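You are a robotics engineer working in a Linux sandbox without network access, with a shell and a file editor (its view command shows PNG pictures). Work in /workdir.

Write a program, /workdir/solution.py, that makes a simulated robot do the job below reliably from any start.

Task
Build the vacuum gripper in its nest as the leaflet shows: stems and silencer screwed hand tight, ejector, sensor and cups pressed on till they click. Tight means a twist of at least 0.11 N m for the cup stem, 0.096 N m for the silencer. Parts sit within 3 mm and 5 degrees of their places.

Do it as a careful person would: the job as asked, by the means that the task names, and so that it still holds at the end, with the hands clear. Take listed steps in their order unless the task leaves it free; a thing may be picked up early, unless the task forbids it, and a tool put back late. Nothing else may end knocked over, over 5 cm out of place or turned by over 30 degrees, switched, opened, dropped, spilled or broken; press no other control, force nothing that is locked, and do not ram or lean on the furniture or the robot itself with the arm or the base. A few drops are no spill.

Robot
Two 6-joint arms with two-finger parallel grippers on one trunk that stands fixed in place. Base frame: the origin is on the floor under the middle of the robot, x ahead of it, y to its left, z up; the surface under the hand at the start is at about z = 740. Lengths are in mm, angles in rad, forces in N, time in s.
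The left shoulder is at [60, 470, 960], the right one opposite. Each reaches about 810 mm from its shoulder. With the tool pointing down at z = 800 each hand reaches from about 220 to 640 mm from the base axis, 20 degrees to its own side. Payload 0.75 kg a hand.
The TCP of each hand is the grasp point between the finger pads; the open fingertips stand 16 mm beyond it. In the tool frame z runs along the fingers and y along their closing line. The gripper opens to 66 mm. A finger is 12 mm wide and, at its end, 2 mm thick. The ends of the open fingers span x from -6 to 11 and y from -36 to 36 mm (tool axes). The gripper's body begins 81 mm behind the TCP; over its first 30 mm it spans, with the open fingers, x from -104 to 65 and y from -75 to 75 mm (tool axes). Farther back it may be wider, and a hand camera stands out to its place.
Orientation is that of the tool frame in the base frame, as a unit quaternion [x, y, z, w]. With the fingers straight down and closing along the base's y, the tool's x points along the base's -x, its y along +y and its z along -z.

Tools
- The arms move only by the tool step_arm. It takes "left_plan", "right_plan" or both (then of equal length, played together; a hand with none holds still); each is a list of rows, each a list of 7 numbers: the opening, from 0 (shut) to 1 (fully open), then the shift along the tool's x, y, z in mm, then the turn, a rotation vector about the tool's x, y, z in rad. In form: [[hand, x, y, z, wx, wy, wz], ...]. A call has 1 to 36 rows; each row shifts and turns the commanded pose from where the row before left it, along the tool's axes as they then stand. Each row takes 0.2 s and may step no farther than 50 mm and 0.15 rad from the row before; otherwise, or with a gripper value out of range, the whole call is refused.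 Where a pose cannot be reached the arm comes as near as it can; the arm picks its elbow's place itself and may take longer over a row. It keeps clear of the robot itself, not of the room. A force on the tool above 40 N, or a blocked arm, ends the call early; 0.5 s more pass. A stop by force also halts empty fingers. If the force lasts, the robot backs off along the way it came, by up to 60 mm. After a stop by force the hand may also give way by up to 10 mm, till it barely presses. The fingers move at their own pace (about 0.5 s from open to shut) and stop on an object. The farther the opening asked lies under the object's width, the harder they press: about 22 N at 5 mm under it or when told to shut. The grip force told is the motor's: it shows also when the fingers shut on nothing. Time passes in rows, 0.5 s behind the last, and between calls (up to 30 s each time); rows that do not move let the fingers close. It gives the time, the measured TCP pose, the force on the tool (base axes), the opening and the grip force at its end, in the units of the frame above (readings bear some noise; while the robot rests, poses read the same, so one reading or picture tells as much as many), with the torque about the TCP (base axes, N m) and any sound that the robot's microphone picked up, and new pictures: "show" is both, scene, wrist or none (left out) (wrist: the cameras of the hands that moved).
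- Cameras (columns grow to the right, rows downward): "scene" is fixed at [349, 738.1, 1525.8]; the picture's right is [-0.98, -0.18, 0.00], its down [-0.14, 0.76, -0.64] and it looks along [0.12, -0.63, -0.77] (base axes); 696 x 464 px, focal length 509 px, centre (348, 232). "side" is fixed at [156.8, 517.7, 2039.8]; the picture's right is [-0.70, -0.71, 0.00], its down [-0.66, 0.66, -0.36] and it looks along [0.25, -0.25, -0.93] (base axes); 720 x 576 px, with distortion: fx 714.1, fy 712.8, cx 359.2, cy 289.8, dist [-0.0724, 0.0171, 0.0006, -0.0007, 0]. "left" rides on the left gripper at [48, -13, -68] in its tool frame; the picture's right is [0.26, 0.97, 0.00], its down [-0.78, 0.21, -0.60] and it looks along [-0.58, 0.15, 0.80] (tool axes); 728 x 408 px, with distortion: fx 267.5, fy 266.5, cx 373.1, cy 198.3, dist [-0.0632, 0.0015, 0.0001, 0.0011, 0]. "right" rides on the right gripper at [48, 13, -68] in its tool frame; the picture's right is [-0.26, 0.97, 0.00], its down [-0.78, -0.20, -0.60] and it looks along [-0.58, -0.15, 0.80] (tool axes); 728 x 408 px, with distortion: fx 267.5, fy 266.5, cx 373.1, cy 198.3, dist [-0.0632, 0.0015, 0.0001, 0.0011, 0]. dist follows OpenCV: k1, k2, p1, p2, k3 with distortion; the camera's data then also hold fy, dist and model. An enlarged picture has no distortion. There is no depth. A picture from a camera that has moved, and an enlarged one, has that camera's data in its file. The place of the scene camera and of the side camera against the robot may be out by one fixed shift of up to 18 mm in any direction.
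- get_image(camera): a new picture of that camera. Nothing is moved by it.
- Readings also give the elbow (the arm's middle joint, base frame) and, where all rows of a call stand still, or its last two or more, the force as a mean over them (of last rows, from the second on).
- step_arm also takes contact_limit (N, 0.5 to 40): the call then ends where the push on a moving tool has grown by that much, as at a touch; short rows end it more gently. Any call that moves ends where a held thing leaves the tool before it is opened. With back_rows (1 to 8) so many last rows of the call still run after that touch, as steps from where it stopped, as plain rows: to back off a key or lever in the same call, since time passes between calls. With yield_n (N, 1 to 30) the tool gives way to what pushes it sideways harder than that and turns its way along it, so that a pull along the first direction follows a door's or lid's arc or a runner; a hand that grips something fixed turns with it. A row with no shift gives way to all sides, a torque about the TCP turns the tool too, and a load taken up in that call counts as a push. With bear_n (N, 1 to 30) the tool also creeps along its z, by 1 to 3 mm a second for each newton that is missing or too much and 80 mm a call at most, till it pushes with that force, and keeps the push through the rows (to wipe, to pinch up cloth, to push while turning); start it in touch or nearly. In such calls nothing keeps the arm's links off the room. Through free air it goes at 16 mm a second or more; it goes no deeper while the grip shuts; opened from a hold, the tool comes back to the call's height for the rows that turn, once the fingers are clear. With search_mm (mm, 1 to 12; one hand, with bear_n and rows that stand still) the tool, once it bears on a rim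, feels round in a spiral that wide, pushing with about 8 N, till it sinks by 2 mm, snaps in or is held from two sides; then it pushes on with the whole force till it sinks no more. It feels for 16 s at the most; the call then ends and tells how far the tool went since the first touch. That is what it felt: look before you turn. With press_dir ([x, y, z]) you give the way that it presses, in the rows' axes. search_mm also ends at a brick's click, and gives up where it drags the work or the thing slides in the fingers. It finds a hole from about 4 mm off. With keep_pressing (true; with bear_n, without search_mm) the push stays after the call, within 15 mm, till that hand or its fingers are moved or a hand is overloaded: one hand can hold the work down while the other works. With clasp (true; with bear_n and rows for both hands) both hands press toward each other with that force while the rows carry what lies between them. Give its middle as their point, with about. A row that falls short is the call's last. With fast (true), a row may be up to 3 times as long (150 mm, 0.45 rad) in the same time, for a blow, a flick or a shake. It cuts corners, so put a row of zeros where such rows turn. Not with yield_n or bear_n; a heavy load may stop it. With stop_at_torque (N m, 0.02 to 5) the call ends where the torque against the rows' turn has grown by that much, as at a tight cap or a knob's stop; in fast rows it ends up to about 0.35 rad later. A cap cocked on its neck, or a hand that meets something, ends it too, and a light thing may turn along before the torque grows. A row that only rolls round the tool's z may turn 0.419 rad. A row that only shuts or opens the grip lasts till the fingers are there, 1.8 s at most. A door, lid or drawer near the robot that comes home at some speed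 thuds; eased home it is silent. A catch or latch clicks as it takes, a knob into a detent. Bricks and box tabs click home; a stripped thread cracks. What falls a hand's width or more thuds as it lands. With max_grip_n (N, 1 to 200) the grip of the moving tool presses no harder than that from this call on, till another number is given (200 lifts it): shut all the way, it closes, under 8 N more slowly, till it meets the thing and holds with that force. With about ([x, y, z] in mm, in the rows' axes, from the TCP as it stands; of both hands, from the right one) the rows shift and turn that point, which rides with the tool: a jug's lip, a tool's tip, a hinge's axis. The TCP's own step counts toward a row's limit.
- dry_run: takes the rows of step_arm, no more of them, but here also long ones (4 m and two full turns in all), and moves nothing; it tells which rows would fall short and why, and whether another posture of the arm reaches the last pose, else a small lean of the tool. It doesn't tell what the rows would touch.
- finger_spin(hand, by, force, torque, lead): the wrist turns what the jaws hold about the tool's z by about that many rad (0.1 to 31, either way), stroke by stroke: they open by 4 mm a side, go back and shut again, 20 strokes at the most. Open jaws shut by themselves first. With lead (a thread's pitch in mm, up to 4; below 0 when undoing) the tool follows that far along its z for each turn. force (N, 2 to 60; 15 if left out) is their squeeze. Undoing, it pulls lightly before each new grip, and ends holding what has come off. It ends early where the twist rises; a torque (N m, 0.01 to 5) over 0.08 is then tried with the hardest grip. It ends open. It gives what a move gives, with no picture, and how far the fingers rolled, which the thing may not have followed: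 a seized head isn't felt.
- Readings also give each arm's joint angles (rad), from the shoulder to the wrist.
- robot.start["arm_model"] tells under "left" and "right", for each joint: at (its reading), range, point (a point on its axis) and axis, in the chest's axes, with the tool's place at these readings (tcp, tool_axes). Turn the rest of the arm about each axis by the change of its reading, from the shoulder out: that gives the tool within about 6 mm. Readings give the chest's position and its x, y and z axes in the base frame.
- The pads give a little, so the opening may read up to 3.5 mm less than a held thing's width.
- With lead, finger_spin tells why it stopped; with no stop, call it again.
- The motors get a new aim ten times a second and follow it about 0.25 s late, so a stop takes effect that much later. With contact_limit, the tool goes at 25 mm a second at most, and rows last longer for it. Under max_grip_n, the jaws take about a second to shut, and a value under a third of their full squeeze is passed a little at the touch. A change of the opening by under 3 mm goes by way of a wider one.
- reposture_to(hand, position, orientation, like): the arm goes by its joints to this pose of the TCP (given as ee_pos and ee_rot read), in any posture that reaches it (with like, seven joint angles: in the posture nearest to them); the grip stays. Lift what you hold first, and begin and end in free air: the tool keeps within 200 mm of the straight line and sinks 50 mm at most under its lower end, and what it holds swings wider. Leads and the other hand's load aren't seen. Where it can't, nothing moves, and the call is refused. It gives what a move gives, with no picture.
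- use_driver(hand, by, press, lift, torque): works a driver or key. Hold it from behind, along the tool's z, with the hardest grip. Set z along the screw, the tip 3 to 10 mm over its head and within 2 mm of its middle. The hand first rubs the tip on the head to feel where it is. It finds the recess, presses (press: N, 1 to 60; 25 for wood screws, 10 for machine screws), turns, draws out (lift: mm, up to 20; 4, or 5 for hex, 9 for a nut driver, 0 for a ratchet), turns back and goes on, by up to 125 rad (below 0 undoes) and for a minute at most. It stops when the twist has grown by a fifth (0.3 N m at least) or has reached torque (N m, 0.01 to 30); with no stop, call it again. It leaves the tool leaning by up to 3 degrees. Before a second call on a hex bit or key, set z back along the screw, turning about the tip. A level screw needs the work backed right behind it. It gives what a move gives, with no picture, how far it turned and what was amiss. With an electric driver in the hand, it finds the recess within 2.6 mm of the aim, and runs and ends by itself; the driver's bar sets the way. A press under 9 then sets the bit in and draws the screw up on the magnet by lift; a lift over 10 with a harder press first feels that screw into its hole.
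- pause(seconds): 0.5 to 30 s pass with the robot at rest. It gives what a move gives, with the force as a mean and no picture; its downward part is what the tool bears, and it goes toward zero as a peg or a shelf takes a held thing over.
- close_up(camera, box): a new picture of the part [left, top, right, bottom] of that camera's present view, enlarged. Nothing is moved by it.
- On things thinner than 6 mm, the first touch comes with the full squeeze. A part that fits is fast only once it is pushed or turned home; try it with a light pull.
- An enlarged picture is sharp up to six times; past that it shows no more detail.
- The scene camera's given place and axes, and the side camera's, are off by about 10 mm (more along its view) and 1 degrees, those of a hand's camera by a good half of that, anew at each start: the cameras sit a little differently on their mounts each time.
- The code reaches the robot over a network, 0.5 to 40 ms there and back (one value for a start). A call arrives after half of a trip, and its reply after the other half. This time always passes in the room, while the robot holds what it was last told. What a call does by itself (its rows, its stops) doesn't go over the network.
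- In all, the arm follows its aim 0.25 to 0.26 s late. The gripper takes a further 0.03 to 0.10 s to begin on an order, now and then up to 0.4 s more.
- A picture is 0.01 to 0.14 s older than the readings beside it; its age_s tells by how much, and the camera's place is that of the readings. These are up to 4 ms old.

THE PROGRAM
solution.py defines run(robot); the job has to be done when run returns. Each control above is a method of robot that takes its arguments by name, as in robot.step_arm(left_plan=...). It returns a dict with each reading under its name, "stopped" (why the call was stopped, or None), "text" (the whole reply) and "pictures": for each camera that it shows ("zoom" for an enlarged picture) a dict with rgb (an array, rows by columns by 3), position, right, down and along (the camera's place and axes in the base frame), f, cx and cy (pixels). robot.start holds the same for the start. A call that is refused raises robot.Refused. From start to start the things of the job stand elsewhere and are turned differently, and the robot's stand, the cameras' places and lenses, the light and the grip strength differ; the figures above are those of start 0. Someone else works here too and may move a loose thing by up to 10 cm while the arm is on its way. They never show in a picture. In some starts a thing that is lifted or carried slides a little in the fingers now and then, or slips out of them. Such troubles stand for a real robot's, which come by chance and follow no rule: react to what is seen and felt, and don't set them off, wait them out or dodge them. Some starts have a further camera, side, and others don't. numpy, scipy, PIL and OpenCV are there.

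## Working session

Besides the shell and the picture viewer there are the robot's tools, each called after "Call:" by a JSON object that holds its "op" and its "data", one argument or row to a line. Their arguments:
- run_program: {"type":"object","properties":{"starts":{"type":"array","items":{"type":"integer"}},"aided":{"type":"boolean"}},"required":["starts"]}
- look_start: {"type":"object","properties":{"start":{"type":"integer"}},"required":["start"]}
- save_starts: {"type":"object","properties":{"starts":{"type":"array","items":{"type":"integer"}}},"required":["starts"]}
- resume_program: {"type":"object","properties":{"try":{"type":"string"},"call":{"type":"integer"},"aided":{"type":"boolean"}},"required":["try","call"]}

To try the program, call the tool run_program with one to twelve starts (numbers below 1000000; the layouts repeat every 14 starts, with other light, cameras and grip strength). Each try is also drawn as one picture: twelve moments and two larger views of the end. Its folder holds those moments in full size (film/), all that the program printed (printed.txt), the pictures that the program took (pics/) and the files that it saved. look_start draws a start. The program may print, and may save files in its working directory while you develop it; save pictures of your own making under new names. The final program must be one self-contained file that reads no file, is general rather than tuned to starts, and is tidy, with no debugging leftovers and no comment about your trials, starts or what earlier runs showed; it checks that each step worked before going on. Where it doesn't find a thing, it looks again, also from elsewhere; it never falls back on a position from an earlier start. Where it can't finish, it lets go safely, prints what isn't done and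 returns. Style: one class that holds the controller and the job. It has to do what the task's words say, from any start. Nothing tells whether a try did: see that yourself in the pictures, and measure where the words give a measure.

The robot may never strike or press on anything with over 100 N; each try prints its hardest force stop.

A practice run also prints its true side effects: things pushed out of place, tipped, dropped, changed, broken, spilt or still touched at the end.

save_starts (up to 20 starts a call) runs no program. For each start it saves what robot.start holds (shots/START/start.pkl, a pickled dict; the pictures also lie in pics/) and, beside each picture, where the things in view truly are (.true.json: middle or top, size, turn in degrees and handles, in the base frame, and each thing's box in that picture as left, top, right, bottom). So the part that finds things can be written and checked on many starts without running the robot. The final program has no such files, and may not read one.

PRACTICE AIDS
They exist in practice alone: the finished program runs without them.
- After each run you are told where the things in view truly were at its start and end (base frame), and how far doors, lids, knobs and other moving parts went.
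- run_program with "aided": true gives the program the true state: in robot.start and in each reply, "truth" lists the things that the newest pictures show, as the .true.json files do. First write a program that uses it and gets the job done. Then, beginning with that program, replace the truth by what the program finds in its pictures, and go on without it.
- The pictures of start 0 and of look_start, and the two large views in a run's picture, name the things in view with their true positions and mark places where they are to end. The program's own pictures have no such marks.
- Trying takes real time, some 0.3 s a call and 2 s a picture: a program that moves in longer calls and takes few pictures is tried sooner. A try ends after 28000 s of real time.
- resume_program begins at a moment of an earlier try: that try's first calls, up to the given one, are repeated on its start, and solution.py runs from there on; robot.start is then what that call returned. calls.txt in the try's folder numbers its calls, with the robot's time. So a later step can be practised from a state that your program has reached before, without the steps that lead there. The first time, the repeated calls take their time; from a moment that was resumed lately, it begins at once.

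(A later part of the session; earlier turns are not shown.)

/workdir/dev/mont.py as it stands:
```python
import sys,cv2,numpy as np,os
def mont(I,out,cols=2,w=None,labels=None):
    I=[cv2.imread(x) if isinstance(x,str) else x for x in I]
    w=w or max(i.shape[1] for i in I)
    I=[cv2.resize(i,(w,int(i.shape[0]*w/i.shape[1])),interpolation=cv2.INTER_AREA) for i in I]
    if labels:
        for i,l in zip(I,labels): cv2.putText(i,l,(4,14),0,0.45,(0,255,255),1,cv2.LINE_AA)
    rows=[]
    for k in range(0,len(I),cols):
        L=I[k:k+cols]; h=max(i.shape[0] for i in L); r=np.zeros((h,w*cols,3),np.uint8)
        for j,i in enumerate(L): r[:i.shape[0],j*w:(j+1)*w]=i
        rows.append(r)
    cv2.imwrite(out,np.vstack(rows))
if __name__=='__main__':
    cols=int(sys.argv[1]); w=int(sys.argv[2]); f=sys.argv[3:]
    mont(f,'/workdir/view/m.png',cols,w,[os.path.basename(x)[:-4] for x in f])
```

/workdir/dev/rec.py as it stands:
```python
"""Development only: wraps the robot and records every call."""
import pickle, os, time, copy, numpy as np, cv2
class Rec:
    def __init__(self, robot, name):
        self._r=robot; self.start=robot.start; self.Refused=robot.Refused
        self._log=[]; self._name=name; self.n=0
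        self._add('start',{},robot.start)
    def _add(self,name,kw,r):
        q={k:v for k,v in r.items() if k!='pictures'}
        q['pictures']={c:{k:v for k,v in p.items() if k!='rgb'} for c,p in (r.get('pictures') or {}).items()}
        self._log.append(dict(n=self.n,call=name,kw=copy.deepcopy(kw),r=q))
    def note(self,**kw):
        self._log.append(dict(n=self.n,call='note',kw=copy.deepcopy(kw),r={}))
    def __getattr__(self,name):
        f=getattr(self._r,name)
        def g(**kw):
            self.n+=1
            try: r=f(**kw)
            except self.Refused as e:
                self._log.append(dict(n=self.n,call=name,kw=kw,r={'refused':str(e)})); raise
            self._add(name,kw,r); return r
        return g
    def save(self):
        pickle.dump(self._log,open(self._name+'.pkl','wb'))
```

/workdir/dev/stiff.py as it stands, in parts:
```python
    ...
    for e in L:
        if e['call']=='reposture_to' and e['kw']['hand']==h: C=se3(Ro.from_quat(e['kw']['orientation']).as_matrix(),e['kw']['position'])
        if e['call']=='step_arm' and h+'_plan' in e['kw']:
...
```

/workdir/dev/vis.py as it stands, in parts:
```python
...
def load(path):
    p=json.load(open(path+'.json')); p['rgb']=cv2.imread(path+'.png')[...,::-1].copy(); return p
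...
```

```bash
cd /workdir; cat > dev/geo.py <<'EOF'
import cv2
import numpy as np
from scipy.optimize import least_squares
from scipy.spatial import ConvexHull
from scipy.spatial.transform import Rotation

UP = np.array([0., 0., 1.])
DEG = np.pi / 180


# ---------------------------------------------------------------- poses

def rot(v):
    return cv2.Rodrigues(np.asarray(v, float))[0]


def rotvec(R):
    return Rotation.from_matrix(R).as_rotvec()


def pose(R=None, t=(0, 0, 0)):
    T = np.eye(4)
    T[:3, 3] = t
    if R is not None:
        T[:3, :3] = R
    return T


def twist(x):
    return pose(rot(x[3:6]), x[:3])


def untwist(T):
    return np.r_[T[:3, 3], rotvec(T[:3, :3])]


def inv(T):
    return pose(T[:3, :3].T, -T[:3, :3].T @ T[:3, 3])


def apply(T, points):
    return np.asarray(points, float) @ T[:3, :3].T + T[:3, 3]


def unit(v):
    return v / np.maximum(np.linalg.norm(v, axis=-1, keepdims=True), 1e-12)


def squared(M):
    u, _, v = np.linalg.svd(M)
    return u @ v


def shifted(T, d):
    return pose(t=d) @ T


def raised(T, dz):
    return shifted(T, (0, 0, dz))


def turned(T, point, turn):
    """T turned by a rotation vector about a point."""
    return pose(t=point) @ pose(rot(turn)) @ pose(t=-np.asarray(point)) @ T


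def facing(yaw, tilt):
    """Tool axes with the fingers down, leaning their tips towards the bearing yaw by tilt."""
    return rot(UP * yaw) @ rot([0, np.pi - tilt, 0])


def sigmas(mm, degrees):
    return np.r_[np.broadcast_to(mm, 3), np.broadcast_to(degrees, 3) * DEG]


# ---------------------------------------------------------------- shapes
# A shape has convex solids (rows of planes) and gives its contour as seen from a point:
# positions, tangents, outward directions, and whether they lie on the silhouette.

def crossed(planes, eye, points, grow, reach=1.):
    """Which of the sight lines from eye to the points pass through a convex solid."""
    a = planes[:, :3] @ eye + planes[:, 3] - grow
    b = (points - eye) @ planes[:, :3].T
    t = -a / np.where(abs(b) < 1e-9, 1e-9, b)
    return np.where(b < -1e-9, t, 0).max(1).clip(0) < np.where(b >= -1e-9, t, reach).min(1).clip(None, reach)


def placed(shapes, T):
    """The solids of the shapes, moved by T."""
    return [planes @ inv(T) for shape in shapes for planes in shape.solids]


def circle(radius, step):
    n = max(12, int(2 * np.pi * radius / step))
    a = np.arange(n) * 2 * np.pi / n
    return np.c_[np.cos(a), np.sin(a), 0 * a], np.c_[-np.sin(a), np.cos(a), 0 * a]


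class Block:
    """A convex hull of corners."""

    def __init__(self, corners, creases=True, keep=None):
        self.corners, self.creases, self.keep = np.array(corners, float), creases, keep
        hull = ConvexHull(self.corners)
        faces = hull.equations
        self.solids = [faces[np.unique(faces.round(4), axis=0, return_index=True)[1]]]
        self.edges = [(*self.corners[np.delete(hull.simplices[a], k)], faces[a], faces[b])
                      for a in range(len(faces)) for k, b in enumerate(hull.neighbors[a])
                      if a < b and faces[a, :3] @ faces[b, :3] < .9999]

    @classmethod
    def box(cls, xs, ys, zs):
        return cls([(x, y, z) for x in xs for y in ys for z in zs])

    def contour(self, eye, step):
        grazing = .2 if self.creases else 0
        for p, q, a, b in self.edges:
            length = np.linalg.norm(q - p)
            if length < 3:
                continue
            n = int(length / step) + 1
            P = p + (q - p) * ((np.arange(n) + .5) / n)[:, None]
            sight = unit(eye - P)
            fa, fb = sight @ a[:3] > grazing, sight @ b[:3] > grazing
            m = fa | fb if self.creases else fa != fb
            if self.keep:
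                m &= self.keep(P)
            one = np.ones((m.sum(), 1))
            yield P[m], one * (q - p) / length, one * (a[:3] + b[:3]), (fa != fb)[m]


class Ring:
    """A level circle on a face: the rim of a hole or a mark."""
    solids = []

    def __init__(self, centre, radius):
        self.centre, self.radius = np.array(centre, float), radius

    def contour(self, eye, step):
        if eye[2] > self.centre[2]:
            out, along = circle(self.radius, step / 2)
            yield self.centre + out * self.radius, along, -out, np.zeros(len(out), bool)


class Turned:
    """A body of revolution about z, from (radius, height) pairs going up."""

    def __init__(self, profile):
        self.profile = np.array(profile, float)
        out, _ = circle(10, np.pi)
        self.solids = []
        for (r0, z0), (r1, z1) in zip(self.profile, self.profile[1:]):
            if z1 > z0:
                k = (r1 - r0) / (z1 - z0)
                wall = np.c_[out - k * UP, np.full(len(out), k * z0 - .99 * r0)] / np.hypot(1, k)
                self.solids.append(np.vstack([wall, [0, 0, 1, -z1], [0, 0, -1, z0]]))

    def contour(self, eye, step):
        p = np.vstack([[0, self.profile[0, 1]], self.profile, [0, self.profile[-1, 1]]])
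        d = unit(np.diff(p, axis=0))
        normal = np.c_[d[:, 1], -d[:, 0]]
        for i in range(1, len(p) - 1):
            out, along = circle(p[i, 0], step)
            P = out * p[i, 0] + UP * p[i, 1]
            A, B = [out * n[0] + UP * n[1] for n in normal[i - 1:i + 1]]
            fa, fb = ((eye - P) * A).sum(1) > 0, ((eye - P) * B).sum(1) > 0
            m = fa | fb
            yield P[m], along[m], (A + B)[m], (fa != fb)[m]
            length = np.linalg.norm(p[i + 1] - p[i])
            if d[i, 1] <= 0 or length < 1.5:
                continue
            k = normal[i] @ (p[i] - [0, eye[2]]) / (normal[i, 0] * np.hypot(*eye[:2]) + 1e-9)
            if abs(k) < 1:
                n = int(length / step) + 1
                line = p[i] + (p[i + 1] - p[i]) * ((np.arange(n) + .5) / n)[:, None]
                for a in np.arctan2(eye[1], eye[0]) + np.arccos(k) * np.array([-1, 1]):
                    e = np.array([[np.cos(a), np.sin(a), 0], UP])
                    yield line @ e, np.tile(d[i] @ e, (n, 1)), np.tile(normal[i] @ e, (n, 1)), np.ones(n, bool)


def outline(shapes, eye, step):
    """The visible contour of the shapes: points, tangents, outward directions, silhouette flags."""
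    P, T, N, rim = [np.concatenate(x) for x in zip(*[c for s in shapes for c in s.contour(eye, step)])]
    solids = [planes for s in shapes for planes in s.solids]
    seen = np.ones(len(P), bool)
    for planes in solids:
        seen &= ~crossed(planes, eye, P, -.1)
    P, T, N, rim = P[seen], T[seen], N[seen], rim[seen]
    out = np.cross(T, P - eye)
    out = unit(out * np.sign((out * N).sum(1))[:, None])
    for planes in solids:
        rim &= ~crossed(planes, eye, P + .6 * out, 0, 9)
    return P, T, out, rim


# ---------------------------------------------------------------- pictures

class View:
    """A picture with its camera."""

    def __init__(self, picture):
        self.rgb = np.asarray(picture['rgb'], np.float32)
        self.size = np.array(self.rgb.shape[1::-1])
        self.f = np.array([picture['f'], picture.get('fy', picture['f'])], float)
        self.centre = np.array([picture['cx'], picture['cy']], float) - .5
        self.dist = np.array(picture.get('dist', np.zeros(5)), float)
        self.place = pose(squared(np.array([picture[k] for k in ('right', 'down', 'along')]).T), picture['position'])
        self.maps = {}

    def project(self, P):
        depth = np.maximum(P[..., 2], 1e-3)
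        x, y = P[..., 0] / depth, P[..., 1] / depth
        k1, k2, p1, p2, k3 = self.dist
        r = np.minimum(x * x + y * y, 3.5)
        g = 1 + r * (k1 + r * (k2 + r * k3))
        return np.stack([x * g + 2 * p1 * x * y + p2 * (r + 2 * x * x),
                         y * g + 2 * p2 * x * y + p1 * (r + 2 * y * y)], -1) * self.f + self.centre

    def rays(self, pixels):
        pixels = np.atleast_2d(np.array(pixels, float))
        P = np.c_[(pixels - self.centre) / self.f, np.ones(len(pixels))]
        for _ in range(30):
            P[:, :2] += (pixels - self.project(P)) / self.f
        return unit(P)

    def shows(self, P, blockers=(), margin=3):
        """Which points (camera axes) lie in the picture and behind none of the blockers."""
        u = self.project(P)
        seen = (u > margin).all(1) & (u < self.size - 1 - margin).all(1) & (P[:, 2] > 15)
        for planes in blockers:
            seen &= ~crossed(planes, np.zeros(3), P, .5)
        return seen

    def colour(self, name):
        """How much each pixel has the named colour, from 0 to 1."""
        if name not in self.maps:
            rgb = cv2.GaussianBlur(self.rgb, (0, 0), .7)
            some = rgb[::4, ::4].reshape(-1, 3)
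            bright = some.mean(1)
            grey = some[(np.ptp(some, axis=1) < .3 * bright) & (bright >= np.percentile(bright, 60)) & (bright < 245)]
            table = np.median(grey, 0) if len(grey) > 50 else np.full(3, 140.)
            r, g, b = np.moveaxis(rgb * table.mean() / table, 2, 0)
            light = (r + g + b) / 3 / table.mean()

            def over(p, q, low, high):
                return np.clip(((p - q) / (p + q + 20) - low) / (high - low), 0, 1)

            warm, red = over(r, b, .05, .17), over(r, g, .16, .26)
            self.maps = dict(blue=over(b, r, .1, .3), green=over(g, r, .06, .2) * over(g, b, 0, .08),
                             red=over(r, g, .08, .26), warm=warm * (1 - red), yellow=over(g, b, .3, .45),
                             dark=np.clip((.75 - light) / .3, 0, 1))
        return self.maps[name].astype(np.float32)

    def sample(self, image, pixels):
        at = np.asarray(pixels, np.float32)
        at = at if at.ndim == 3 else at[None]
        return cv2.remap(image, at[..., 0], at[..., 1], cv2.INTER_LINEAR, borderMode=cv2.BORDER_REPLICATE)

    def edges(self, pixels, normals, reach, colour):
        """How far along each normal the nearest strong edge lies, and whether there is one."""
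        image = self.rgb if colour is None else self.colour(colour)
        s = np.arange(-reach - 2.5, reach + 2.6, .5)
        line = pixels[:, None] + s[None, :, None] * normals[:, None]
        aside = np.c_[-normals[:, 1], normals[:, 0]][:, None]
        profile = sum(self.sample(image, line + k * aside) for k in (-1, 0, 1)) / 3
        drop, s = profile[:, :-4] - profile[:, 4:], s[2:-2]
        strength = np.linalg.norm(drop, axis=2) / 8 if colour is None else drop / .15
        mid = strength[:, 1:-1]
        score = mid * (mid >= strength[:, :-2]) * (mid > strength[:, 2:]) * np.exp(-.5 * (s[1:-1] / reach) ** 2)
        rows, k = np.arange(len(pixels)), score.argmax(1) + 1
        a, b, c = strength[rows, k - 1], strength[rows, k], strength[rows, k + 1]
        return s[k] + .25 * (a - c) / np.minimum(a - 2 * b + c, -1e-9), (score.max(1) > 0) & (b > 1)


class Fit:
    """The pose of shapes in a camera's axes, found by laying their outline onto a picture's edges.

    The silhouette is first drawn to the border of the named colour, from ever less far (reach, mm);
    then all the contour goes onto the nearest edges. doubt: how far the guess may be out, in its own axes.
    """

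    def __init__(self, view, shapes, guess, colour, reach, doubt, blockers=(), step=2.):
        self.T, self.share, self.count, self.weight = guess, 0., 0, np.zeros((6, 6))
        scale = view.f[0] / np.linalg.norm(guess[:3, 3])
        near = max(2., .25 * scale)
        stages, pixels = [], min(reach * scale, 60)
        while pixels > 1.5 * near:
            stages.append((pixels, colour))
            pixels *= .6
        x = np.zeros(6)
        for pixels, shade in stages + [(1.5 * near, colour), (1.5 * near, None), (near, None)]:
            P, along, out, rim = outline(shapes, inv(self.T)[:3, 3], step)
            use = view.shows(apply(self.T, P), blockers) & (rim | (shade is None))
            P, along, out, rim = P[use], along[use], out[use], rim[use]
            if len(P) < 10:
                return
            u, ahead, outside = [view.project(apply(self.T, P + .05 * d)) for d in (0, along, out)]
            normals = unit(ahead - u)[:, ::-1] * [-1, 1]
            normals *= np.sign(((outside - u) * normals).sum(1))[:, None]
            offset, found = view.edges(u, normals, pixels, shade)
            if found.sum() < 10:
                return
            goal = u + offset[:, None] * normals

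            def misses(x):
                return ((view.project(apply(guess @ twist(x), P)) - goal) * normals).sum(1)

            for k in range(6):
                r = misses(x)
                J = np.stack([(misses(x + e * h) - r) / h for e, h in zip(np.eye(6), sigmas(1e-3, 1e-3))], 1)
                spread = max(pixels / 3 * .7 ** k, .2 * near)
                w = found / (1 + (r / spread) ** 2) ** 2 / (spread * (2 if shade else 3)) ** 2
                weight = J.T @ (w[:, None] * J)
                x = x - np.linalg.solve(weight + np.diag(doubt ** -2.), J.T @ (w * r) + x / doubt ** 2)
            self.T = guess @ twist(x)
        good = found & (abs(misses(x)) < .45 * near)
        self.weight, self.count = weight, int(good.sum())
        self.share = good[rim].mean() if rim.any() else 0.
EOF
cat > dev/things.py <<'EOF'
from geo import *

# ---------------------------------------------------------------- the things of the job (mm)
# The frame's origin is the middle of its top; x points away from its labels, y towards the ejector.

FRAME_Z, HOLDER_Z, TABLE_Z = 794., 758., 740.
FRAME_BARS = [Block.box((-64, 64), ys, (-17.2, 0)) for ys in ((63, 93), (-93, -63))]
FRAME_BARS.append(Block.box((-20, 20), (-63, 63), (-17.2, 0)))
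CORNERS = [(49, -78), (-49, -78), (49, 78), (-49, 78)]
HOLES = {(0, 0): 5.4, (0, 43): 6.8, (0, -43): 4.6, **{xy: 5.9 for xy in CORNERS}}
FRAME = FRAME_BARS + [Ring((*xy, 0), radius) for xy, radius in HOLES.items()]


class Kind:
    """A kind of part. Its origin is the middle of the face that it seats on."""

    def __init__(self, name, colour, shapes, radius, height, spigot, grip):
        self.name, self.colour, self.shapes = name, colour, shapes
        self.radius, self.height, self.spigot, self.grip = radius, height, spigot, grip


SILENCER = Kind('silencer', 'warm', [Turned([(8.5, 5), (8.5, 26.5), (6.4, 30)])], 8.5, 30, 7, 13)
EJECTOR = Kind('ejector', 'warm', [Turned([(11, 0), (11, 23), (10, 24)]), Ring((0, 0, 24), 5)], 11, 24, 13, 11)
SENSOR = Kind('sensor', 'green', [Turned([(9, 0), (9, 22), (8, 23), (6.5, 23), (6.5, 25.2), (5.8, 26)])], 9, 26, 11, 12)
STEM = Kind('stem', 'warm', [Turned([(11, 0), (11, 17), (10, 18), (7.5, 18), (7.5, 22.3), (6.7, 23), (4, 23), (4, 31.5), (2.9, 33)])], 11, 33, 8, 9)
CUP = Kind('cup', 'red', [Turned([(9, 0), (9, 9.5), (14.7, 13.5), (11, 17), (14.7, 20.8), (11, 24), (18, 28.7), (18, 29.5)]), Ring((0, 0, 29.5), 2.8)], 18, 29.5, 0, 14)


def fingers(width):
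    """The wedges of both fingers in the tool's axes."""
    corners = np.array([(8.05, 0, 16), (-2.1, 0, 16), (7.8, 1.8, 16), (-2, 1, 16),
                        (20.1, 9.5, -25), (-16.1, 3.8, -25), (16, 19.8, -25), (-16, 19.8, -25)]) + [0, width / 2, 0]
    return [Block(corners * [1, side, 1], creases=False, keep=lambda P: P[:, 2] > -8) for side in (-1, 1)]


def knuckles(width):
    """What else of the fingers can block the hand camera's view."""
    corners = np.array([(x, y, z) for x, z in ((22, -22), (33, -40), (33, -52), (24, -75), (-26, -75), (-26, -45), (-16, -22))
                        for y in (3, 27)]) + [0, width / 2, 0]
    return [Block(corners * [1, side, 1]) for side in (-1, 1)]


# ---------------------------------------------------------------- an arm

class Arm:
    """One arm's kinematics, its calibration and what it was last told.

    q are joint readings. read(q) is the tool's pose as the robot reckons it, tool(q) where it truly is.
    """
    JOINTS = [0, 1, 3, 4, 5, 6]
    STIFFNESS = np.array([43., 265., 227., 10., 37., 10.4])  # N m / rad

    def __init__(self, name, start):
        model = start['arm_model'][name]
        chest = pose(squared(np.array(start['chest axes']).T), start['chest position'])
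        self.name = name
        self.home = np.array(model['at'])[self.JOINTS]
        self.limits = np.array(model['range'])[self.JOINTS]
        self.points = apply(chest, np.array(model['point'])[self.JOINTS])
        self.axes = unit(np.array(model['axis'])[self.JOINTS]) @ chest[:3, :3].T
        self.rest = chest @ pose(squared(np.array(model['tool_axes']).T), model['tcp'])
        self.shoulder = self.points[1]
        self.offsets, self.trim, self.sense = np.zeros(6), np.zeros(6), np.zeros(6)
        self.opening = 66.
        self.update(start)
        self.aim, self.told = self.q.copy(), self.q.copy()
        self.drawn_mount = self.mount = inv(self.read(self.q)) @ View(start['pictures'][name]).place
        self.finger_fit, self.sights = None, []
        self.frame = None

    def update(self, reply):
        T = pose(Rotation.from_quat(reply[self.name + '_ee_rot']).as_matrix(), reply[self.name + '_ee_pos'])
        q = np.array(reply[self.name + '_joint angles'])[self.JOINTS]
        J = self.jacobian(q) / sigmas(.06, .05)[:, None]
        miss = np.r_[T[:3, 3] - self.read(q)[:3, 3], rotvec(T[:3, :3] @ self.read(q)[:3, :3].T)] / sigmas(.06, .05)
        self.q = q + np.linalg.solve(J.T @ J + np.eye(6) / .0007 ** 2, J.T @ miss)
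        self.width = reply[self.name + '_gripper_width']
        self.squeeze = reply[self.name + '_finger_force']

    def chain(self, q):
        R, t, axes, points = np.eye(3), np.zeros(3), [], []
        for axis, point, angle in zip(self.axes, self.points, q - self.home):
            axes.append(R @ axis)
            points.append(R @ point + t)
            turn = rot(axis * angle)
            R, t = R @ turn, t + R @ (point - turn @ point)
        return pose(R, t) @ self.rest, np.array(axes), np.array(points)

    def read(self, q):
        return self.chain(q)[0]

    def tool(self, q=None):
        return self.read((self.q if q is None else q) + self.offsets)

    def camera(self):
        return self.tool() @ self.mount

    def jacobian(self, q, point=None):
        T, axes, points = self.chain(q)
        return np.vstack([np.cross(axes, (T[:3, 3] if point is None else point) - points).T, axes.T])

    def solve(self, T):
        """Joint readings that put the tool truly at T, elbow up and wrist unflipped; None if out of reach."""
        zero, axes, points = self.chain(np.zeros(6))
        upper, fore = points[2] - points[1], points[4] - points[2]
        a, b = np.linalg.norm(upper), np.linalg.norm(fore)
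        wrist = apply(T @ inv(zero), points[4]) - points[1]
        reach = np.linalg.norm(wrist)
        if not 150 < reach < a + b - .5:
            return None
        bend = np.arccos((reach ** 2 - a * a - b * b) / (2 * a * b))
        crook = np.arctan2(upper[0], upper[2])
        lean = np.arctan2(np.hypot(*wrist[:2]), wrist[2]) - np.arctan2(b * np.sin(bend), a + b * np.cos(bend))
        q = np.array([np.arctan2(wrist[1], wrist[0]) * np.sign(axes[0, 2]), lean - crook, bend + crook, 0, 0, 0])
        local = self.read(q)[:3, :3].T @ T[:3, :3]
        q[3:] = Rotation.from_matrix(local).as_euler('ZYZ') * np.sign([axes[3, 2], axes[4, 1], axes[5, 2]])
        return q - self.offsets

    def slack(self, q):
        """Where a joint comes to rest against its command: the middle of that band and its half width."""
        lever = -self.jacobian(q)[2] / 1000
        return (np.array([0, .004 + .037 * lever[1], .0055, 0, .03 * lever[4], 0]) + self.trim,
                np.array([.0025, .004 + .021 * lever[1], .008, .0035, .0045, .003]))

    def calibrate(self):
        """Joint offsets, camera mount and the frame's place, from the fingers and all sights of the frame."""
        prior = np.r_[np.full(6, 2.5 * DEG), sigmas(6, .7), 100, 100, 4, .5]
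        first = self.sights[0][0]
        start = np.r_[self.offsets, untwist(self.mount @ inv(self.drawn_mount)), self.frame[:3, 3], rotvec(self.frame[:3, :3])[2]]
        centre = np.r_[np.zeros(12), start[12:14], FRAME_Z, start[15]]

        def unpack(x):
            return x[:6], twist(x[6:12]) @ self.drawn_mount, pose(rot(UP * x[15]), x[12:15])

        def misses(x):
            offsets, mount, frame = unpack(x)
            hand, root = self.finger_fit
            out = [(x - centre) / prior, root @ untwist(inv(hand) @ inv(mount))]
            for q, seen, root in self.sights:
                r = root @ untwist(inv(seen) @ inv(self.read(q + offsets) @ mount) @ frame)
                out.append(r / (1 + r @ r / 16) ** .25)
            return np.concatenate(out)

        self.offsets, self.mount, self.frame = unpack(least_squares(misses, start, x_scale=prior, max_nfev=20).x)


def root_of(weight, floor):
    """The square root of a weight matrix, with some doubt of its own added."""
    spread = np.linalg.inv(weight + np.diag(sigmas(100, 50) ** -2.)) + np.diag(floor ** 2)
    return np.linalg.cholesky(np.linalg.inv(spread)).T
EOF
cat > dev/t1.py <<'EOF'
import sys,time,pickle,json; sys.path.insert(0,'dev')
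from things import *
from mont import mont
np.set_printoptions(precision=2,suppress=True,linewidth=200)
def draw(v,shapes,T,im=None,col=(0,255,255),k=1,blockers=()):
    if im is None: im=cv2.resize(v.rgb.astype(np.uint8)[...,::-1],None,fx=k,fy=k,interpolation=cv2.INTER_CUBIC)
    P=apply(T,outline(shapes,inv(T)[:3,3],1.)[0])
    for u in v.project(P[v.shows(P,blockers)]): cv2.circle(im,tuple(np.round((u+.5)*k-.5).astype(int)),0,col,-1)
    return im
if __name__=='__main__':
  I=[]
  for i in range(14):
    s=pickle.load(open(f'shots/{i}/start.pkl','rb'))
    for h in('left','right'):
        a=Arm(h,s); q=a.solve(a.tool()); assert abs(q-a.q).max()<.003,(q,a.q)
        v=View(s['pictures'][h]); sh=fingers(a.width); t=time.time()
        f=Fit(v,sh,inv(a.mount),'dark',14,sigmas(6,.7),step=.7)
        print(i,h,untwist(inv(f.T)@inv(a.mount))[:3],np.degrees(untwist(inv(f.T)@inv(a.mount))[3:]),'%.2f %d %.2f'%(f.share,f.count,time.time()-t))
        if i<3:
            im=draw(v,sh,f.T); g=np.stack(np.meshgrid(np.arange(0,728,5),np.arange(0,408,5)),-1).reshape(-1,2)
            for u in g[~v.shows(v.rays(g)*300,placed(sh+knuckles(a.width),f.T),-1)]: im[u[1],u[0]]=(0,0,255)
            I.append(im)
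  mont(I,'view/m.png',2)
EOF
python3 dev/t1.py
```

```text
0 left [ 7.67  5.1  -5.57] [-0.12 -0.28 -0.44] 0.88 159 0.28
0 right [-0.25 -2.78  1.61] [ 0.19 -0.14  0.15] 0.82 146 0.24
1 left [-3.2  -3.21 -2.61] [ 0.46 -0.33 -0.6 ] 0.81 144 0.21
1 right [ 1.55 -6.74  6.06] [ 0.15 -0.3   0.  ] 0.90 162 0.22
2 left [-3.11  2.25  6.13] [-0.03 -0.01 -0.14] 0.80 143 0.21
2 right [ 7.55  3.94 -8.82] [-0.25  0.07  0.29] 1.00 180 0.10
3 left [-0.67  5.24  2.57] [-0.11 -0.32 -0.12] 0.97 172 0.13
3 right [-8.62 -4.34  3.4 ] [ 0.32 -0.29 -0.35] 0.70 124 0.10
4 left [-0.03  2.78 -1.31] [-0.11 -0.22 -0.52] 0.89 159 0.21
4 right [ 0.99 -6.97 -5.06] [ 0.14 -0.57 -0.15] 0.81 145 0.25
5 left [ 8.45 -1.   -2.53] [-0.12 -0.41  0.05] 0.89 161 0.17
5 right [-1.27 -0.64  0.71] [ 0.05 -0.18 -0.06] 0.48 86 0.10
6 left [ 4.4   3.17 -1.22] [ 0.11  0.08 -0.21] 0.98 176 0.21
6 right [-5.07 -2.75  3.38] [-0.42 -0.31  0.73] 0.85 151 0.24
7 left [0.01 2.38 7.01] [ 0.13 -0.09 -0.57] 0.87 156 0.22
7 right [-1.25  3.48  0.39] [-0.14 -0.17  0.25] 0.83 147 0.22
8 left [ 3.13  0.91 -4.1 ] [-0.04 -0.    0.06] 0.94 169 0.13
8 right [-3.51  3.62  4.66] [-0.3  -0.11  0.15] 0.83 147 0.21
9 left [ 8.93  3.01 -6.63] [-0.33 -0.17 -0.35] 0.98 176 0.20
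9 right [-1.62 -2.82 -1.03] [ 0.42 -0.3   0.06] 0.84 149 0.22
10 left [ 3.62 -5.81 -2.77] [ 0.1  -0.34  0.16] 0.46 83 0.22
10 right [-4.17  1.27 -2.09] [ 0.09 -0.36  0.03] 0.88 156 0.23
11 left [ 3.09 -0.67 -1.88] [-0.02  0.04 -0.45] 0.95 171 0.21
11 right [ 0.12 -4.91  1.8 ] [ 0.64  0.07 -0.47] 0.74 132 0.23
12 left [-2.   -0.28 -0.5 ] [-0.21 -0.18 -0.19] 0.79 141 0.22
12 right [ 0.25  3.19 -0.81] [0.24 0.18 0.06] 0.86 154 0.22
13 left [-6.84 -3.55  2.6 ] [ 0.04 -0.23  0.03] 0.84 149 0.20
13 right [-3.2   1.24  4.11] [-0.    0.   -0.09] 0.16 28 0.23
```

View /workdir/view/m.png

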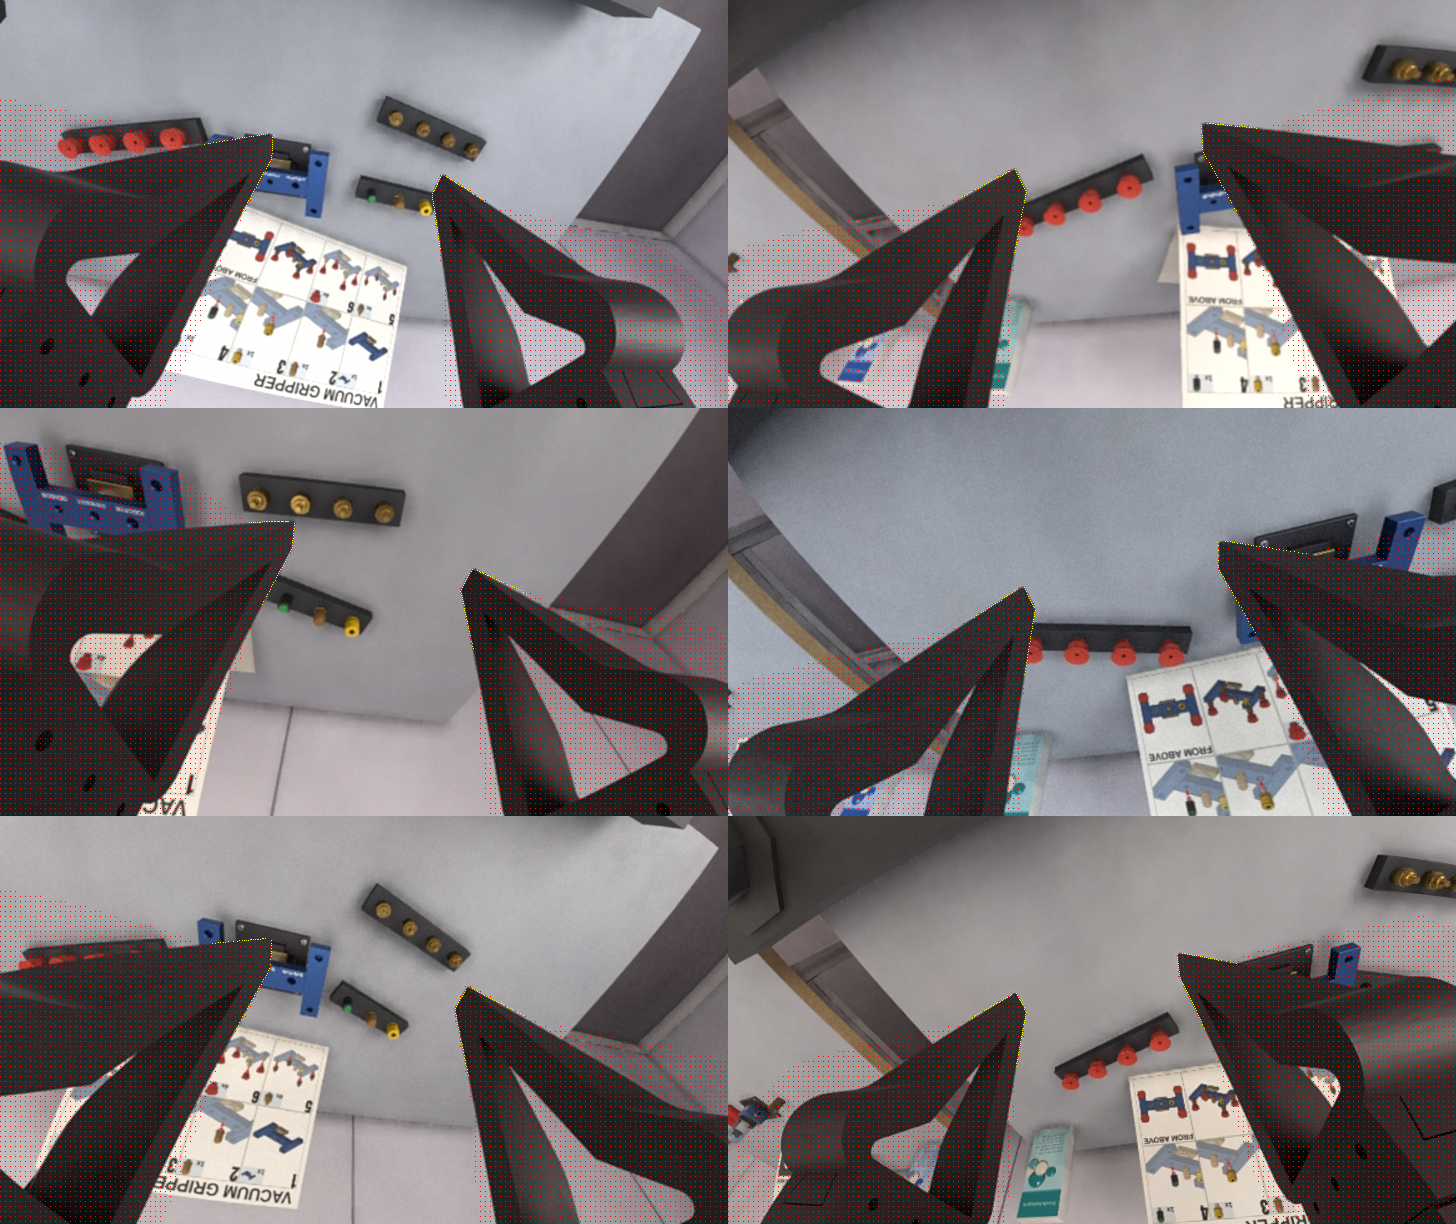

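```bash
cd /workdir; python3 - <<'EOF'
import sys; sys.path.insert(0,'dev')
from things import *
import vis,pickle
np.set_printoptions(precision=1,suppress=True,linewidth=200)
s=pickle.load(open('shots/0/start.pkl','rb')); a=Arm('left',s); v=View(s['pictures']['left'])
M=twist(np.r_[6.92,4.78,-5.37,np.radians([-.27,-.06,-.45])])@a.mount
for side,U in[(1,[(443,176),(490,230),(540,272),(585,287),(608,308),(615,335),(610,358),(602,372),(618,405)]),(-1,[(271,136),(200,175),(135,198),(70,207),(42,240),(35,275),(42,300),(135,397)])]:
    r=v.rays(U)@M[:3,:3].T; c=M[:3,3]; n=np.array([0,side,.093]); t=(32.95+.093*16-n@c)/(r@n); print((c+r*t[:,None]).round(1).tolist())
# force readings against elbow angle
import glob
R=[]
for f in glob.glob('runs/00[3-6]*/log.pkl'):
    for e in pickle.load(open(f,'rb')):
        r=e['r']
        if e['call']=='step_arm':
            for h in('left','right'):
                if h+'_plan' in e['kw']: R.append((r[h+'_joint angles'][3],np.linalg.norm(r[h+'_ft_force'])))
R=np.array(R)
for lo in np.arange(.6,1.4,.1):
    m=(R[:,0]>lo)&(R[:,0]<lo+.1)
    if m.any(): print('%.1f'%lo,m.sum(),R[m,1].max())
EOF
```

```text
[[7.3, 33.0, 15.0], [13.1, 36.4, -20.8], [18.8, 38.1, -39.3], [25.0, 38.8, -47.3], [26.0, 39.3, -52.1], [24.1, 39.6, -55.8], [21.0, 39.8, -58.1], [18.3, 39.9, -59.2], [17.6, 40.4, -64.0]]
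[[7.5, -33.1, 14.0], [15.5, -36.9, -26.1], [21.3, -38.4, -42.4], [26.6, -39.2, -51.4], [25.1, -39.6, -55.8], [21.8, -39.9, -58.3], [18.2, -40.0, -59.3], [-20.1, -39.9, -58.9]]
0.6 2 16.449316095205905
0.7 5 15.421089455677249
0.8 4 17.10818517552344
0.9 33 17.523127574722498
1.0 41 14.3024473430249
1.1 17 14.150618361046982
1.2 8 12.625767303415662
1.3 7 11.604309544302927
```

```bash
cd /workdir; python3 - <<'EOF'
s=open('dev/things.py').read()
s=s.replace("((22, -22), (33, -40), (33, -52), (24, -75), (-26, -75), (-26, -45), (-16, -22))","((16, -22), (26, -46), (27, -56), (20, -75), (-26, -75), (-26, -50), (-16, -22))").replace("for y in (3, 27)])","for y in (5, 26)])")
s=s.replace("(20.1, 9.5, -25), (-16.1, 3.8, -25), (16, 19.8, -25)","(15.5, 3.8, -25), (-16.1, 3.8, -25), (16, 19.8, -25)").replace("        first = self.sights[0][0]\n","")
open('dev/things.py','w').write(s)
EOF
cat > dev/job0.py <<'EOF'
from things import *

GRIP = np.array([3., 0., 11.])  # where a part is held, in the tool's axes
CLEAR_Z = 895.


class Base:
    def __init__(self, robot):
        self.robot = robot
        self.left, self.right = Arm('left', robot.start), Arm('right', robot.start)
        self.reply = robot.start

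    # ---------------------------------------------------------------- controls
    def call(self, control, **arguments):
        reply = getattr(self.robot, control)(**arguments)
        if 'left_ee_pos' in reply:
            self.reply = reply
            self.left.update(reply)
            self.right.update(reply)
        return reply

    def jump(self, arm, q):
        """Go by the joints; this also makes the arm's command known again."""
        T = arm.read(q - arm.slack(q)[0] + arm.trim)
        self.call('reposture_to', hand=arm.name, position=T[:3, 3].tolist(),
                  orientation=Rotation.from_matrix(T[:3, :3]).as_quat().tolist(), like=np.insert(q, 2, 0).tolist())
        arm.sense = np.sign(q - arm.aim)
        arm.told, arm.aim, arm.trim = q - arm.slack(q)[0] + arm.trim, q, np.zeros(6)

    def play(self, arm, steps, learn=True, **options):
        """steps: (joint readings to reach, opening in mm or None, joint torques to add or None)."""
        rows, before = [], arm.q
        T = arm.read(arm.told)
        for q, opening, torque in steps:
            arm.opening = arm.opening if opening is None else opening
            arm.sense, arm.aim = np.clip(arm.sense + (q - arm.aim) / .0015, -1, 1), q
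            middle, half = arm.slack(q)
            told = q - middle + arm.sense * half + (0 if torque is None else torque / arm.STIFFNESS)
            d = untwist(inv(T) @ arm.read(told))
            n = int(max(np.linalg.norm(d[:3]) / 47, np.linalg.norm(d[3:]) / .14)) + 1
            for between in np.linspace(arm.told, told, n + 1)[1:]:
                U = arm.read(between)
                rows.append([float(np.clip(arm.opening / 66, 0, 1)), *untwist(inv(T) @ U).tolist()])
                T = U
            arm.told = told
        show = options.pop('show', None)
        for k in range(0, len(rows), 36):
            extra = dict(show=show) if show and k + 36 >= len(rows) else {}
            reply = self.call('step_arm', **{arm.name + '_plan': rows[k:k + 36]}, **options, **extra)
            if reply['stopped']:
                arm.aim, arm.sense = arm.q, np.zeros(6)
                arm.told = arm.q - arm.slack(arm.q)[0]
                return reply
        if learn:
            slid = (abs(arm.sense) > .99) & (abs(arm.q - before) > .006)
            arm.trim += .6 * slid * (arm.q - arm.aim)
        return reply

    def line(self, arm, start, goal, mm=40., rad=.13):
        """Joint readings along a straight way of the tool."""
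        turn, shift = rotvec(goal[:3, :3] @ start[:3, :3].T), goal[:3, 3] - start[:3, 3]
        n = int(max(np.linalg.norm(shift) / mm, np.linalg.norm(turn) / rad)) + 1
        return [arm.solve(pose(rot(turn * s) @ start[:3, :3], start[:3, 3] + shift * s)) for s in np.arange(1, n + 1) / n]

    def route(self, arm, goal, clear=CLEAR_Z):
        """Up, over by the joints, and down."""
        start = arm.tool(arm.aim)
        up, over = [raised(T, max(0, clear - apply(T, GRIP)[2])) for T in (start, goal)]
        qs = self.line(arm, start, up) if up[2, 3] > start[2, 3] else []
        a, b = arm.solve(up), arm.solve(over)
        n = int(max(np.linalg.norm(up[:3, 3] - over[:3, 3]) / 42, np.linalg.norm(rotvec(up[:3, :3] @ over[:3, :3].T)) / .125, abs(a - b).max() / .2)) + 1
        for q in np.linspace(a, b, n + 1)[1:]:
            T = arm.tool(q)
            qs.append(arm.solve(raised(T, max(0, clear - apply(T, GRIP)[2]))))
        return qs + (self.line(arm, over, goal, 25) if over[2, 3] > goal[2, 3] else [])

    def travel(self, arm, goal, opening=None, **options):
        return self.play(arm, [(q, opening, None) for q in self.route(arm, goal)], **options)

    def move(self, arm, goal, opening=None, mm=20., **options):
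        return self.play(arm, [(q, opening, None) for q in self.line(arm, arm.tool(arm.aim), goal, mm, .08)], **options)

    def settle(self, arm, goal, within=.7, tries=3):
        """Nudge the joints till the tool is at the goal."""
        q = arm.solve(goal)
        for _ in range(tries):
            miss = q - arm.q
            if np.linalg.norm(apply(arm.tool(), GRIP) - apply(goal, GRIP)) < within and abs(miss).max() < .01:
                break
            off = abs(miss) > .0009
            pushing = off & (np.sign(miss) * arm.sense > .99)
            arm.trim += pushing * (arm.q - arm.aim)
            arm.sense = np.where(off, np.sign(miss), .5 * arm.sense)
            arm.aim = q
            self.play(arm, [(q, None, None)], learn=False)

    # ---------------------------------------------------------------- looking
    def look(self, arm):
        return View(self.call('get_image', camera=arm.name)['pictures'][arm.name])

    def zoom(self, arm, points, margin=8):
        """An enlarged picture that holds these points (camera axes)."""
        wide = View(self.robot.start['pictures'][arm.name])
        u = wide.project(points)
        box = np.clip(np.r_[u.min(0) - margin, u.max(0) + margin], 0, np.r_[wide.size, wide.size])
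        return View(self.call('close_up', camera=arm.name, box=[int(x) for x in box])['pictures']['zoom'])

    def own_blockers(self, arm):
        return placed(fingers(arm.width) + knuckles(arm.width), inv(arm.mount))

    def see_fingers(self, arm, view):
        fit = Fit(view, fingers(arm.width), inv(arm.mount), 'dark', 14, sigmas(6, .7), step=.7)
        if fit.share > .75:
            close = self.zoom(arm, apply(fit.T, [(x, y, z) for x, z in((8, 16), (-10, -6)) for y in (-40, 40)]))
            fine = Fit(close, fingers(arm.width), fit.T, 'dark', 1, sigmas(6, .7), step=.5)
            fit = fine if fine.share > .75 else fit
            arm.mount, arm.finger_fit = inv(fit.T), (fit.T, root_of(fit.weight, sigmas(.15, .1)))
        return fit

    def see_frame(self, arm, view, reach=5., doubt=sigmas(4, 1), blockers=(), keep=True):
        fit = Fit(view, FRAME, inv(arm.camera()) @ arm.frame, 'blue', reach, doubt, self.own_blockers(arm) + list(blockers))
        if keep and fit.share > .7:
            arm.sights.append((arm.q, fit.T, root_of(fit.weight, sigmas(.6, .15))))
        return fit


def holding(point, yaw, tilt):
    """The tool's pose with its grip at a point."""
    R = facing(yaw, tilt)
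    return pose(R, point - R @ GRIP)


def bearing(arm, point):
    return np.arctan2(point[1] - arm.shoulder[1], point[0] - arm.shoulder[0])
EOF
cat > dev/exp.py <<'EOF'
"""development helpers"""
import pickle,time
from job0 import *
from rec import Rec
from t1 import draw
np.set_printoptions(precision=2,suppress=True,linewidth=200)
def d6(T): x=untwist(T); return np.r_[x[:3],x[3:]/DEG]
class Exp(Base):
    def __init__(s,robot,state=None):
        s.rb=Rec(robot,'log'); super().__init__(s.rb); s.t0=time.time(); s.truth={}; s.k=0
        s.first=robot.start
        if state:
            d=pickle.load(open(state,'rb')); s.__dict__.update(d); s.rb.start=s.first; s.left.update(robot.start); s.right.update(robot.start)
    def checkpoint(s,name):
        pickle.dump({k:v for k,v in s.__dict__.items() if k not in('rb','robot','t0','reply')},open(name+'.pkl','wb')); print('CHECKPOINT',name,'call',s.rb.n)
    def call(s,c,**kw):
        r=super().call(c,**kw)
        if r.get('truth'): s.truth=r['truth']
        extra=[l for l in r['text'].split('\n') if not l.startswith(('left_','right_','chest','time:','taken','left joints allow','right joints allow'))]
        if extra or r.get('stopped'): print('  #',s.rb.n,c,r.get('stopped'),extra)
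        return r
    def show(s,v,items,name,k=1,blockers=()):
        im=None
        for sh,T in items: im=draw(v,sh,T,im,k=k,blockers=blockers)
        s.k+=1; cv2.imwrite('o%02d_%s.png'%(s.k,name),im)
    def status(s,a,tag=''):
        r=s.reply; print(tag,'#%d t=%.0f'%(s.rb.n,r['time']),'grip',apply(a.tool(),GRIP),'dq',((a.q-a.aim)*1e3).round(1),'w',a.width,a.squeeze,'F',r[a.name+'_ft_force'],r[a.name+'_torque'])
    def true(s,name,near=None):
        L=[t for t in s.truth if name in t['name']]
        if near is not None: L.sort(key=lambda t:np.linalg.norm(np.array(t['centre'][:2])-near[:2]))
        return L[0] if L else None
    def view(s,r,a): return View(r['pictures'][a.name])
    def calib(s,a,c):
        a.frame=pose(t=(*c[:2],794.))
        for k,(dx,dy,z,dyaw,tl) in enumerate([(-110,60,960,0,0),(-50,70,870,40,12),(-40,-20,880,-45,25),(10,-50,880,5,35)] if a is s.left else [(-150,-160,930,0,10),(-130,-100,890,35,30),(-110,-130,900,-30,30)]):
            p=np.array([c[0]+dx,c[1]+dy,z]); 
            while a.solve(holding(p,bearing(a,p)+dyaw*DEG,tl*DEG)) is None or a.solve(holding(p,bearing(a,p)+dyaw*DEG,tl*DEG))[2]<.6: p[:2]-=unit(p[:2]-a.shoulder[:2])*10
            G=holding(p,bearing(a,p)+dyaw*DEG,tl*DEG)
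            if k==0:
                s.jump(a,a.solve(G)); v=s.look(a); f=s.see_fingers(a,v); print('fingers',f.share,d6(a.mount@inv(a.drawn_mount)))
                best=max((Fit(v,FRAME,inv(a.camera())@shifted(a.frame,(x,y,0)),'blue',25,sigmas(20,4),s.own_blockers(a)) for x in(-20,20) for y in(-20,20)),key=lambda f:f.count)
                a.sights.append((a.q,best.T,root_of(best.weight,sigmas(.6,.15)))); f=best
            else:
                v=s.view(s.travel(a,G,show='wrist'),a); s.status(a); f=s.see_frame(a,v,12,sigmas(10,3))
            print('frame',f.share,f.count,d6(inv(a.frame)@a.camera()@f.T)); a.calibrate(); print('  ',a.offsets/DEG,d6(a.frame),d6(inv(a.frame)@a.camera()@f.T))
    def see_part(s,a,kind,X,reach=8,zoom=True,v=None):
        v=v or s.look(a); sh=kind.shapes if kind is not SENSOR else [Turned(kind.shapes[0].profile[3:])]
        f=Fit(v,sh,inv(a.camera())@X,kind.colour,reach,sigmas((8,8,3),.3),s.own_blockers(a),step=1)
        print(' wide',f.share,d6(a.camera()@f.T))
        if zoom:
            v=s.zoom(a,apply(f.T,[(x,y,z) for x in(-16,16) for y in(-16,16) for z in(0,34)])); f=Fit(v,sh,f.T,kind.colour,2,sigmas((8,8,3),.3),s.own_blockers(a),step=.5)
            print(' zoom',f.share,d6(a.camera()@f.T))
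        s.show(v,[(kind.shapes,f.T)],kind.name); return pose(t=(a.camera()@f.T)[:3,3])
    def in_hand(s,a,kind,H,doubt=sigmas(3,5)):
        T=inv(a.mount)@H; v=s.zoom(a,apply(T,[(x,y,z) for x in(-20,20) for y in(-20,20) for z in(-12,36)]))
        f=Fit(v,kind.shapes,T,kind.colour,3,doubt,s.own_blockers(a),step=.5); s.show(v,[(kind.shapes,f.T)],'held',blockers=s.own_blockers(a))
        print(' in hand',f.share,f.count,d6(inv(H)@a.mount@f.T)); return a.mount@f.T
    def pick(s,a,kind,p,yaw,tilt):
        X=pose(t=(*p[:2],758.)); G=lambda dz:holding(X[:3,3]+UP*(kind.grip+dz),yaw,tilt); wide=2*kind.radius+14
        v=s.view(s.travel(a,G(45),opening=50,show='wrist'),a); s.status(a,'above'); X=s.see_part(a,kind,X,v=v,reach=12)
        s.move(a,G(30),opening=wide); s.settle(a,G(30)); s.status(a,'settled'); s.move(a,G(0),mm=10); s.status(a,'down'); s.settle(a,G(0),1.); s.status(a,'settled')
        H=inv(a.tool())@X
        s.play(a,[(a.aim,0,None)]*2); s.status(a,'shut')
        s.move(a,G(18),mm=6); s.status(a,'lift'); s.move(a,G(60))
        return s.in_hand(a,kind,H)
    def align(s,a,kind,H,xy,yaw,gap,seat=0):
        def goal(gap):
            P=pose(t=apply(a.frame,(*xy,seat+kind.spigot+gap))); T=P@inv(H); now=np.arctan2(T[1,1],T[0,1])-np.pi/2
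            return turned(T,P[:3,3],UP*(yaw-now))
        s.travel(a,goal(gap+15))
        for g in(gap,gap):
            s.move(a,goal(g)); s.settle(a,goal(g)); v=s.look(a); bl=placed(kind.shapes,inv(a.mount)@H)
            f=s.see_frame(a,v,blockers=bl); F=a.camera()@f.T; print(' frame',f.share,f.count,d6(inv(a.frame)@F)); a.frame=F
            P=inv(F)@a.tool()@H; print(' part in frame',apply(P,(0,0,-kind.spigot))-[*xy,seat],P[:2,2]/DEG, s.true(kind.name,F[:3,3]+[*xy,0]))
        s.show(v,[(FRAME,f.T)],'align',blockers=bl+s.own_blockers(a)); s.settle(a,goal(gap)); return goal
    def press(s,a,point,force): 
        J=a.jacobian(a.aim+a.offsets,point); return J[:3].T@np.array(force)/1000
EOF
cat > solution.py <<'EOF'
import sys; sys.path.insert(0,'/workdir/dev')
from exp import *
def run(robot):
  e=Exp(robot); a=e.left; T0=robot.start['truth']; tr=lambda n:np.array([t['centre'] for t in T0 if t['name']==n])
  try:
    e.jump(e.right,e.right.solve(holding(np.array([300,-330,950.]),.5,0)))
    c=tr('gripper frame')[0]; e.calib(a,c); off=a.frame[:3,3]-[*c[:2],794]; e.checkpoint('cal')
    p=tr('silencer')[0]; p=apply(a.frame,p-[*c[:2],794]); H=e.pick(a,SILENCER,p,0,0); e.checkpoint('picked')
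    goal=e.align(a,SILENCER,H,(0,0),-35*DEG,4); e.H=H; e.checkpoint('aligned')
    for g in(1,-2,-5,-8):
        e.move(a,goal(g),learn=False); e.status(a,'gap %d'%g)
    H=e.in_hand(a,SILENCER,H); print(e.true('silencer')); e.checkpoint('down')
    for k in range(3):
        r=e.call('finger_spin',hand='left',by=6.3,lead=1.0,torque=.12); e.status(a,'spun'); e.look(a); print(e.true('silencer'))
        v=e.zoom(a,apply(inv(a.mount)@H,[(x,y,z) for x in(-20,20) for y in(-20,20) for z in(-12,36)]))
  finally: e.rb.save(); print(time.time()-e.t0)
EOF
```

```text
(no output)
```

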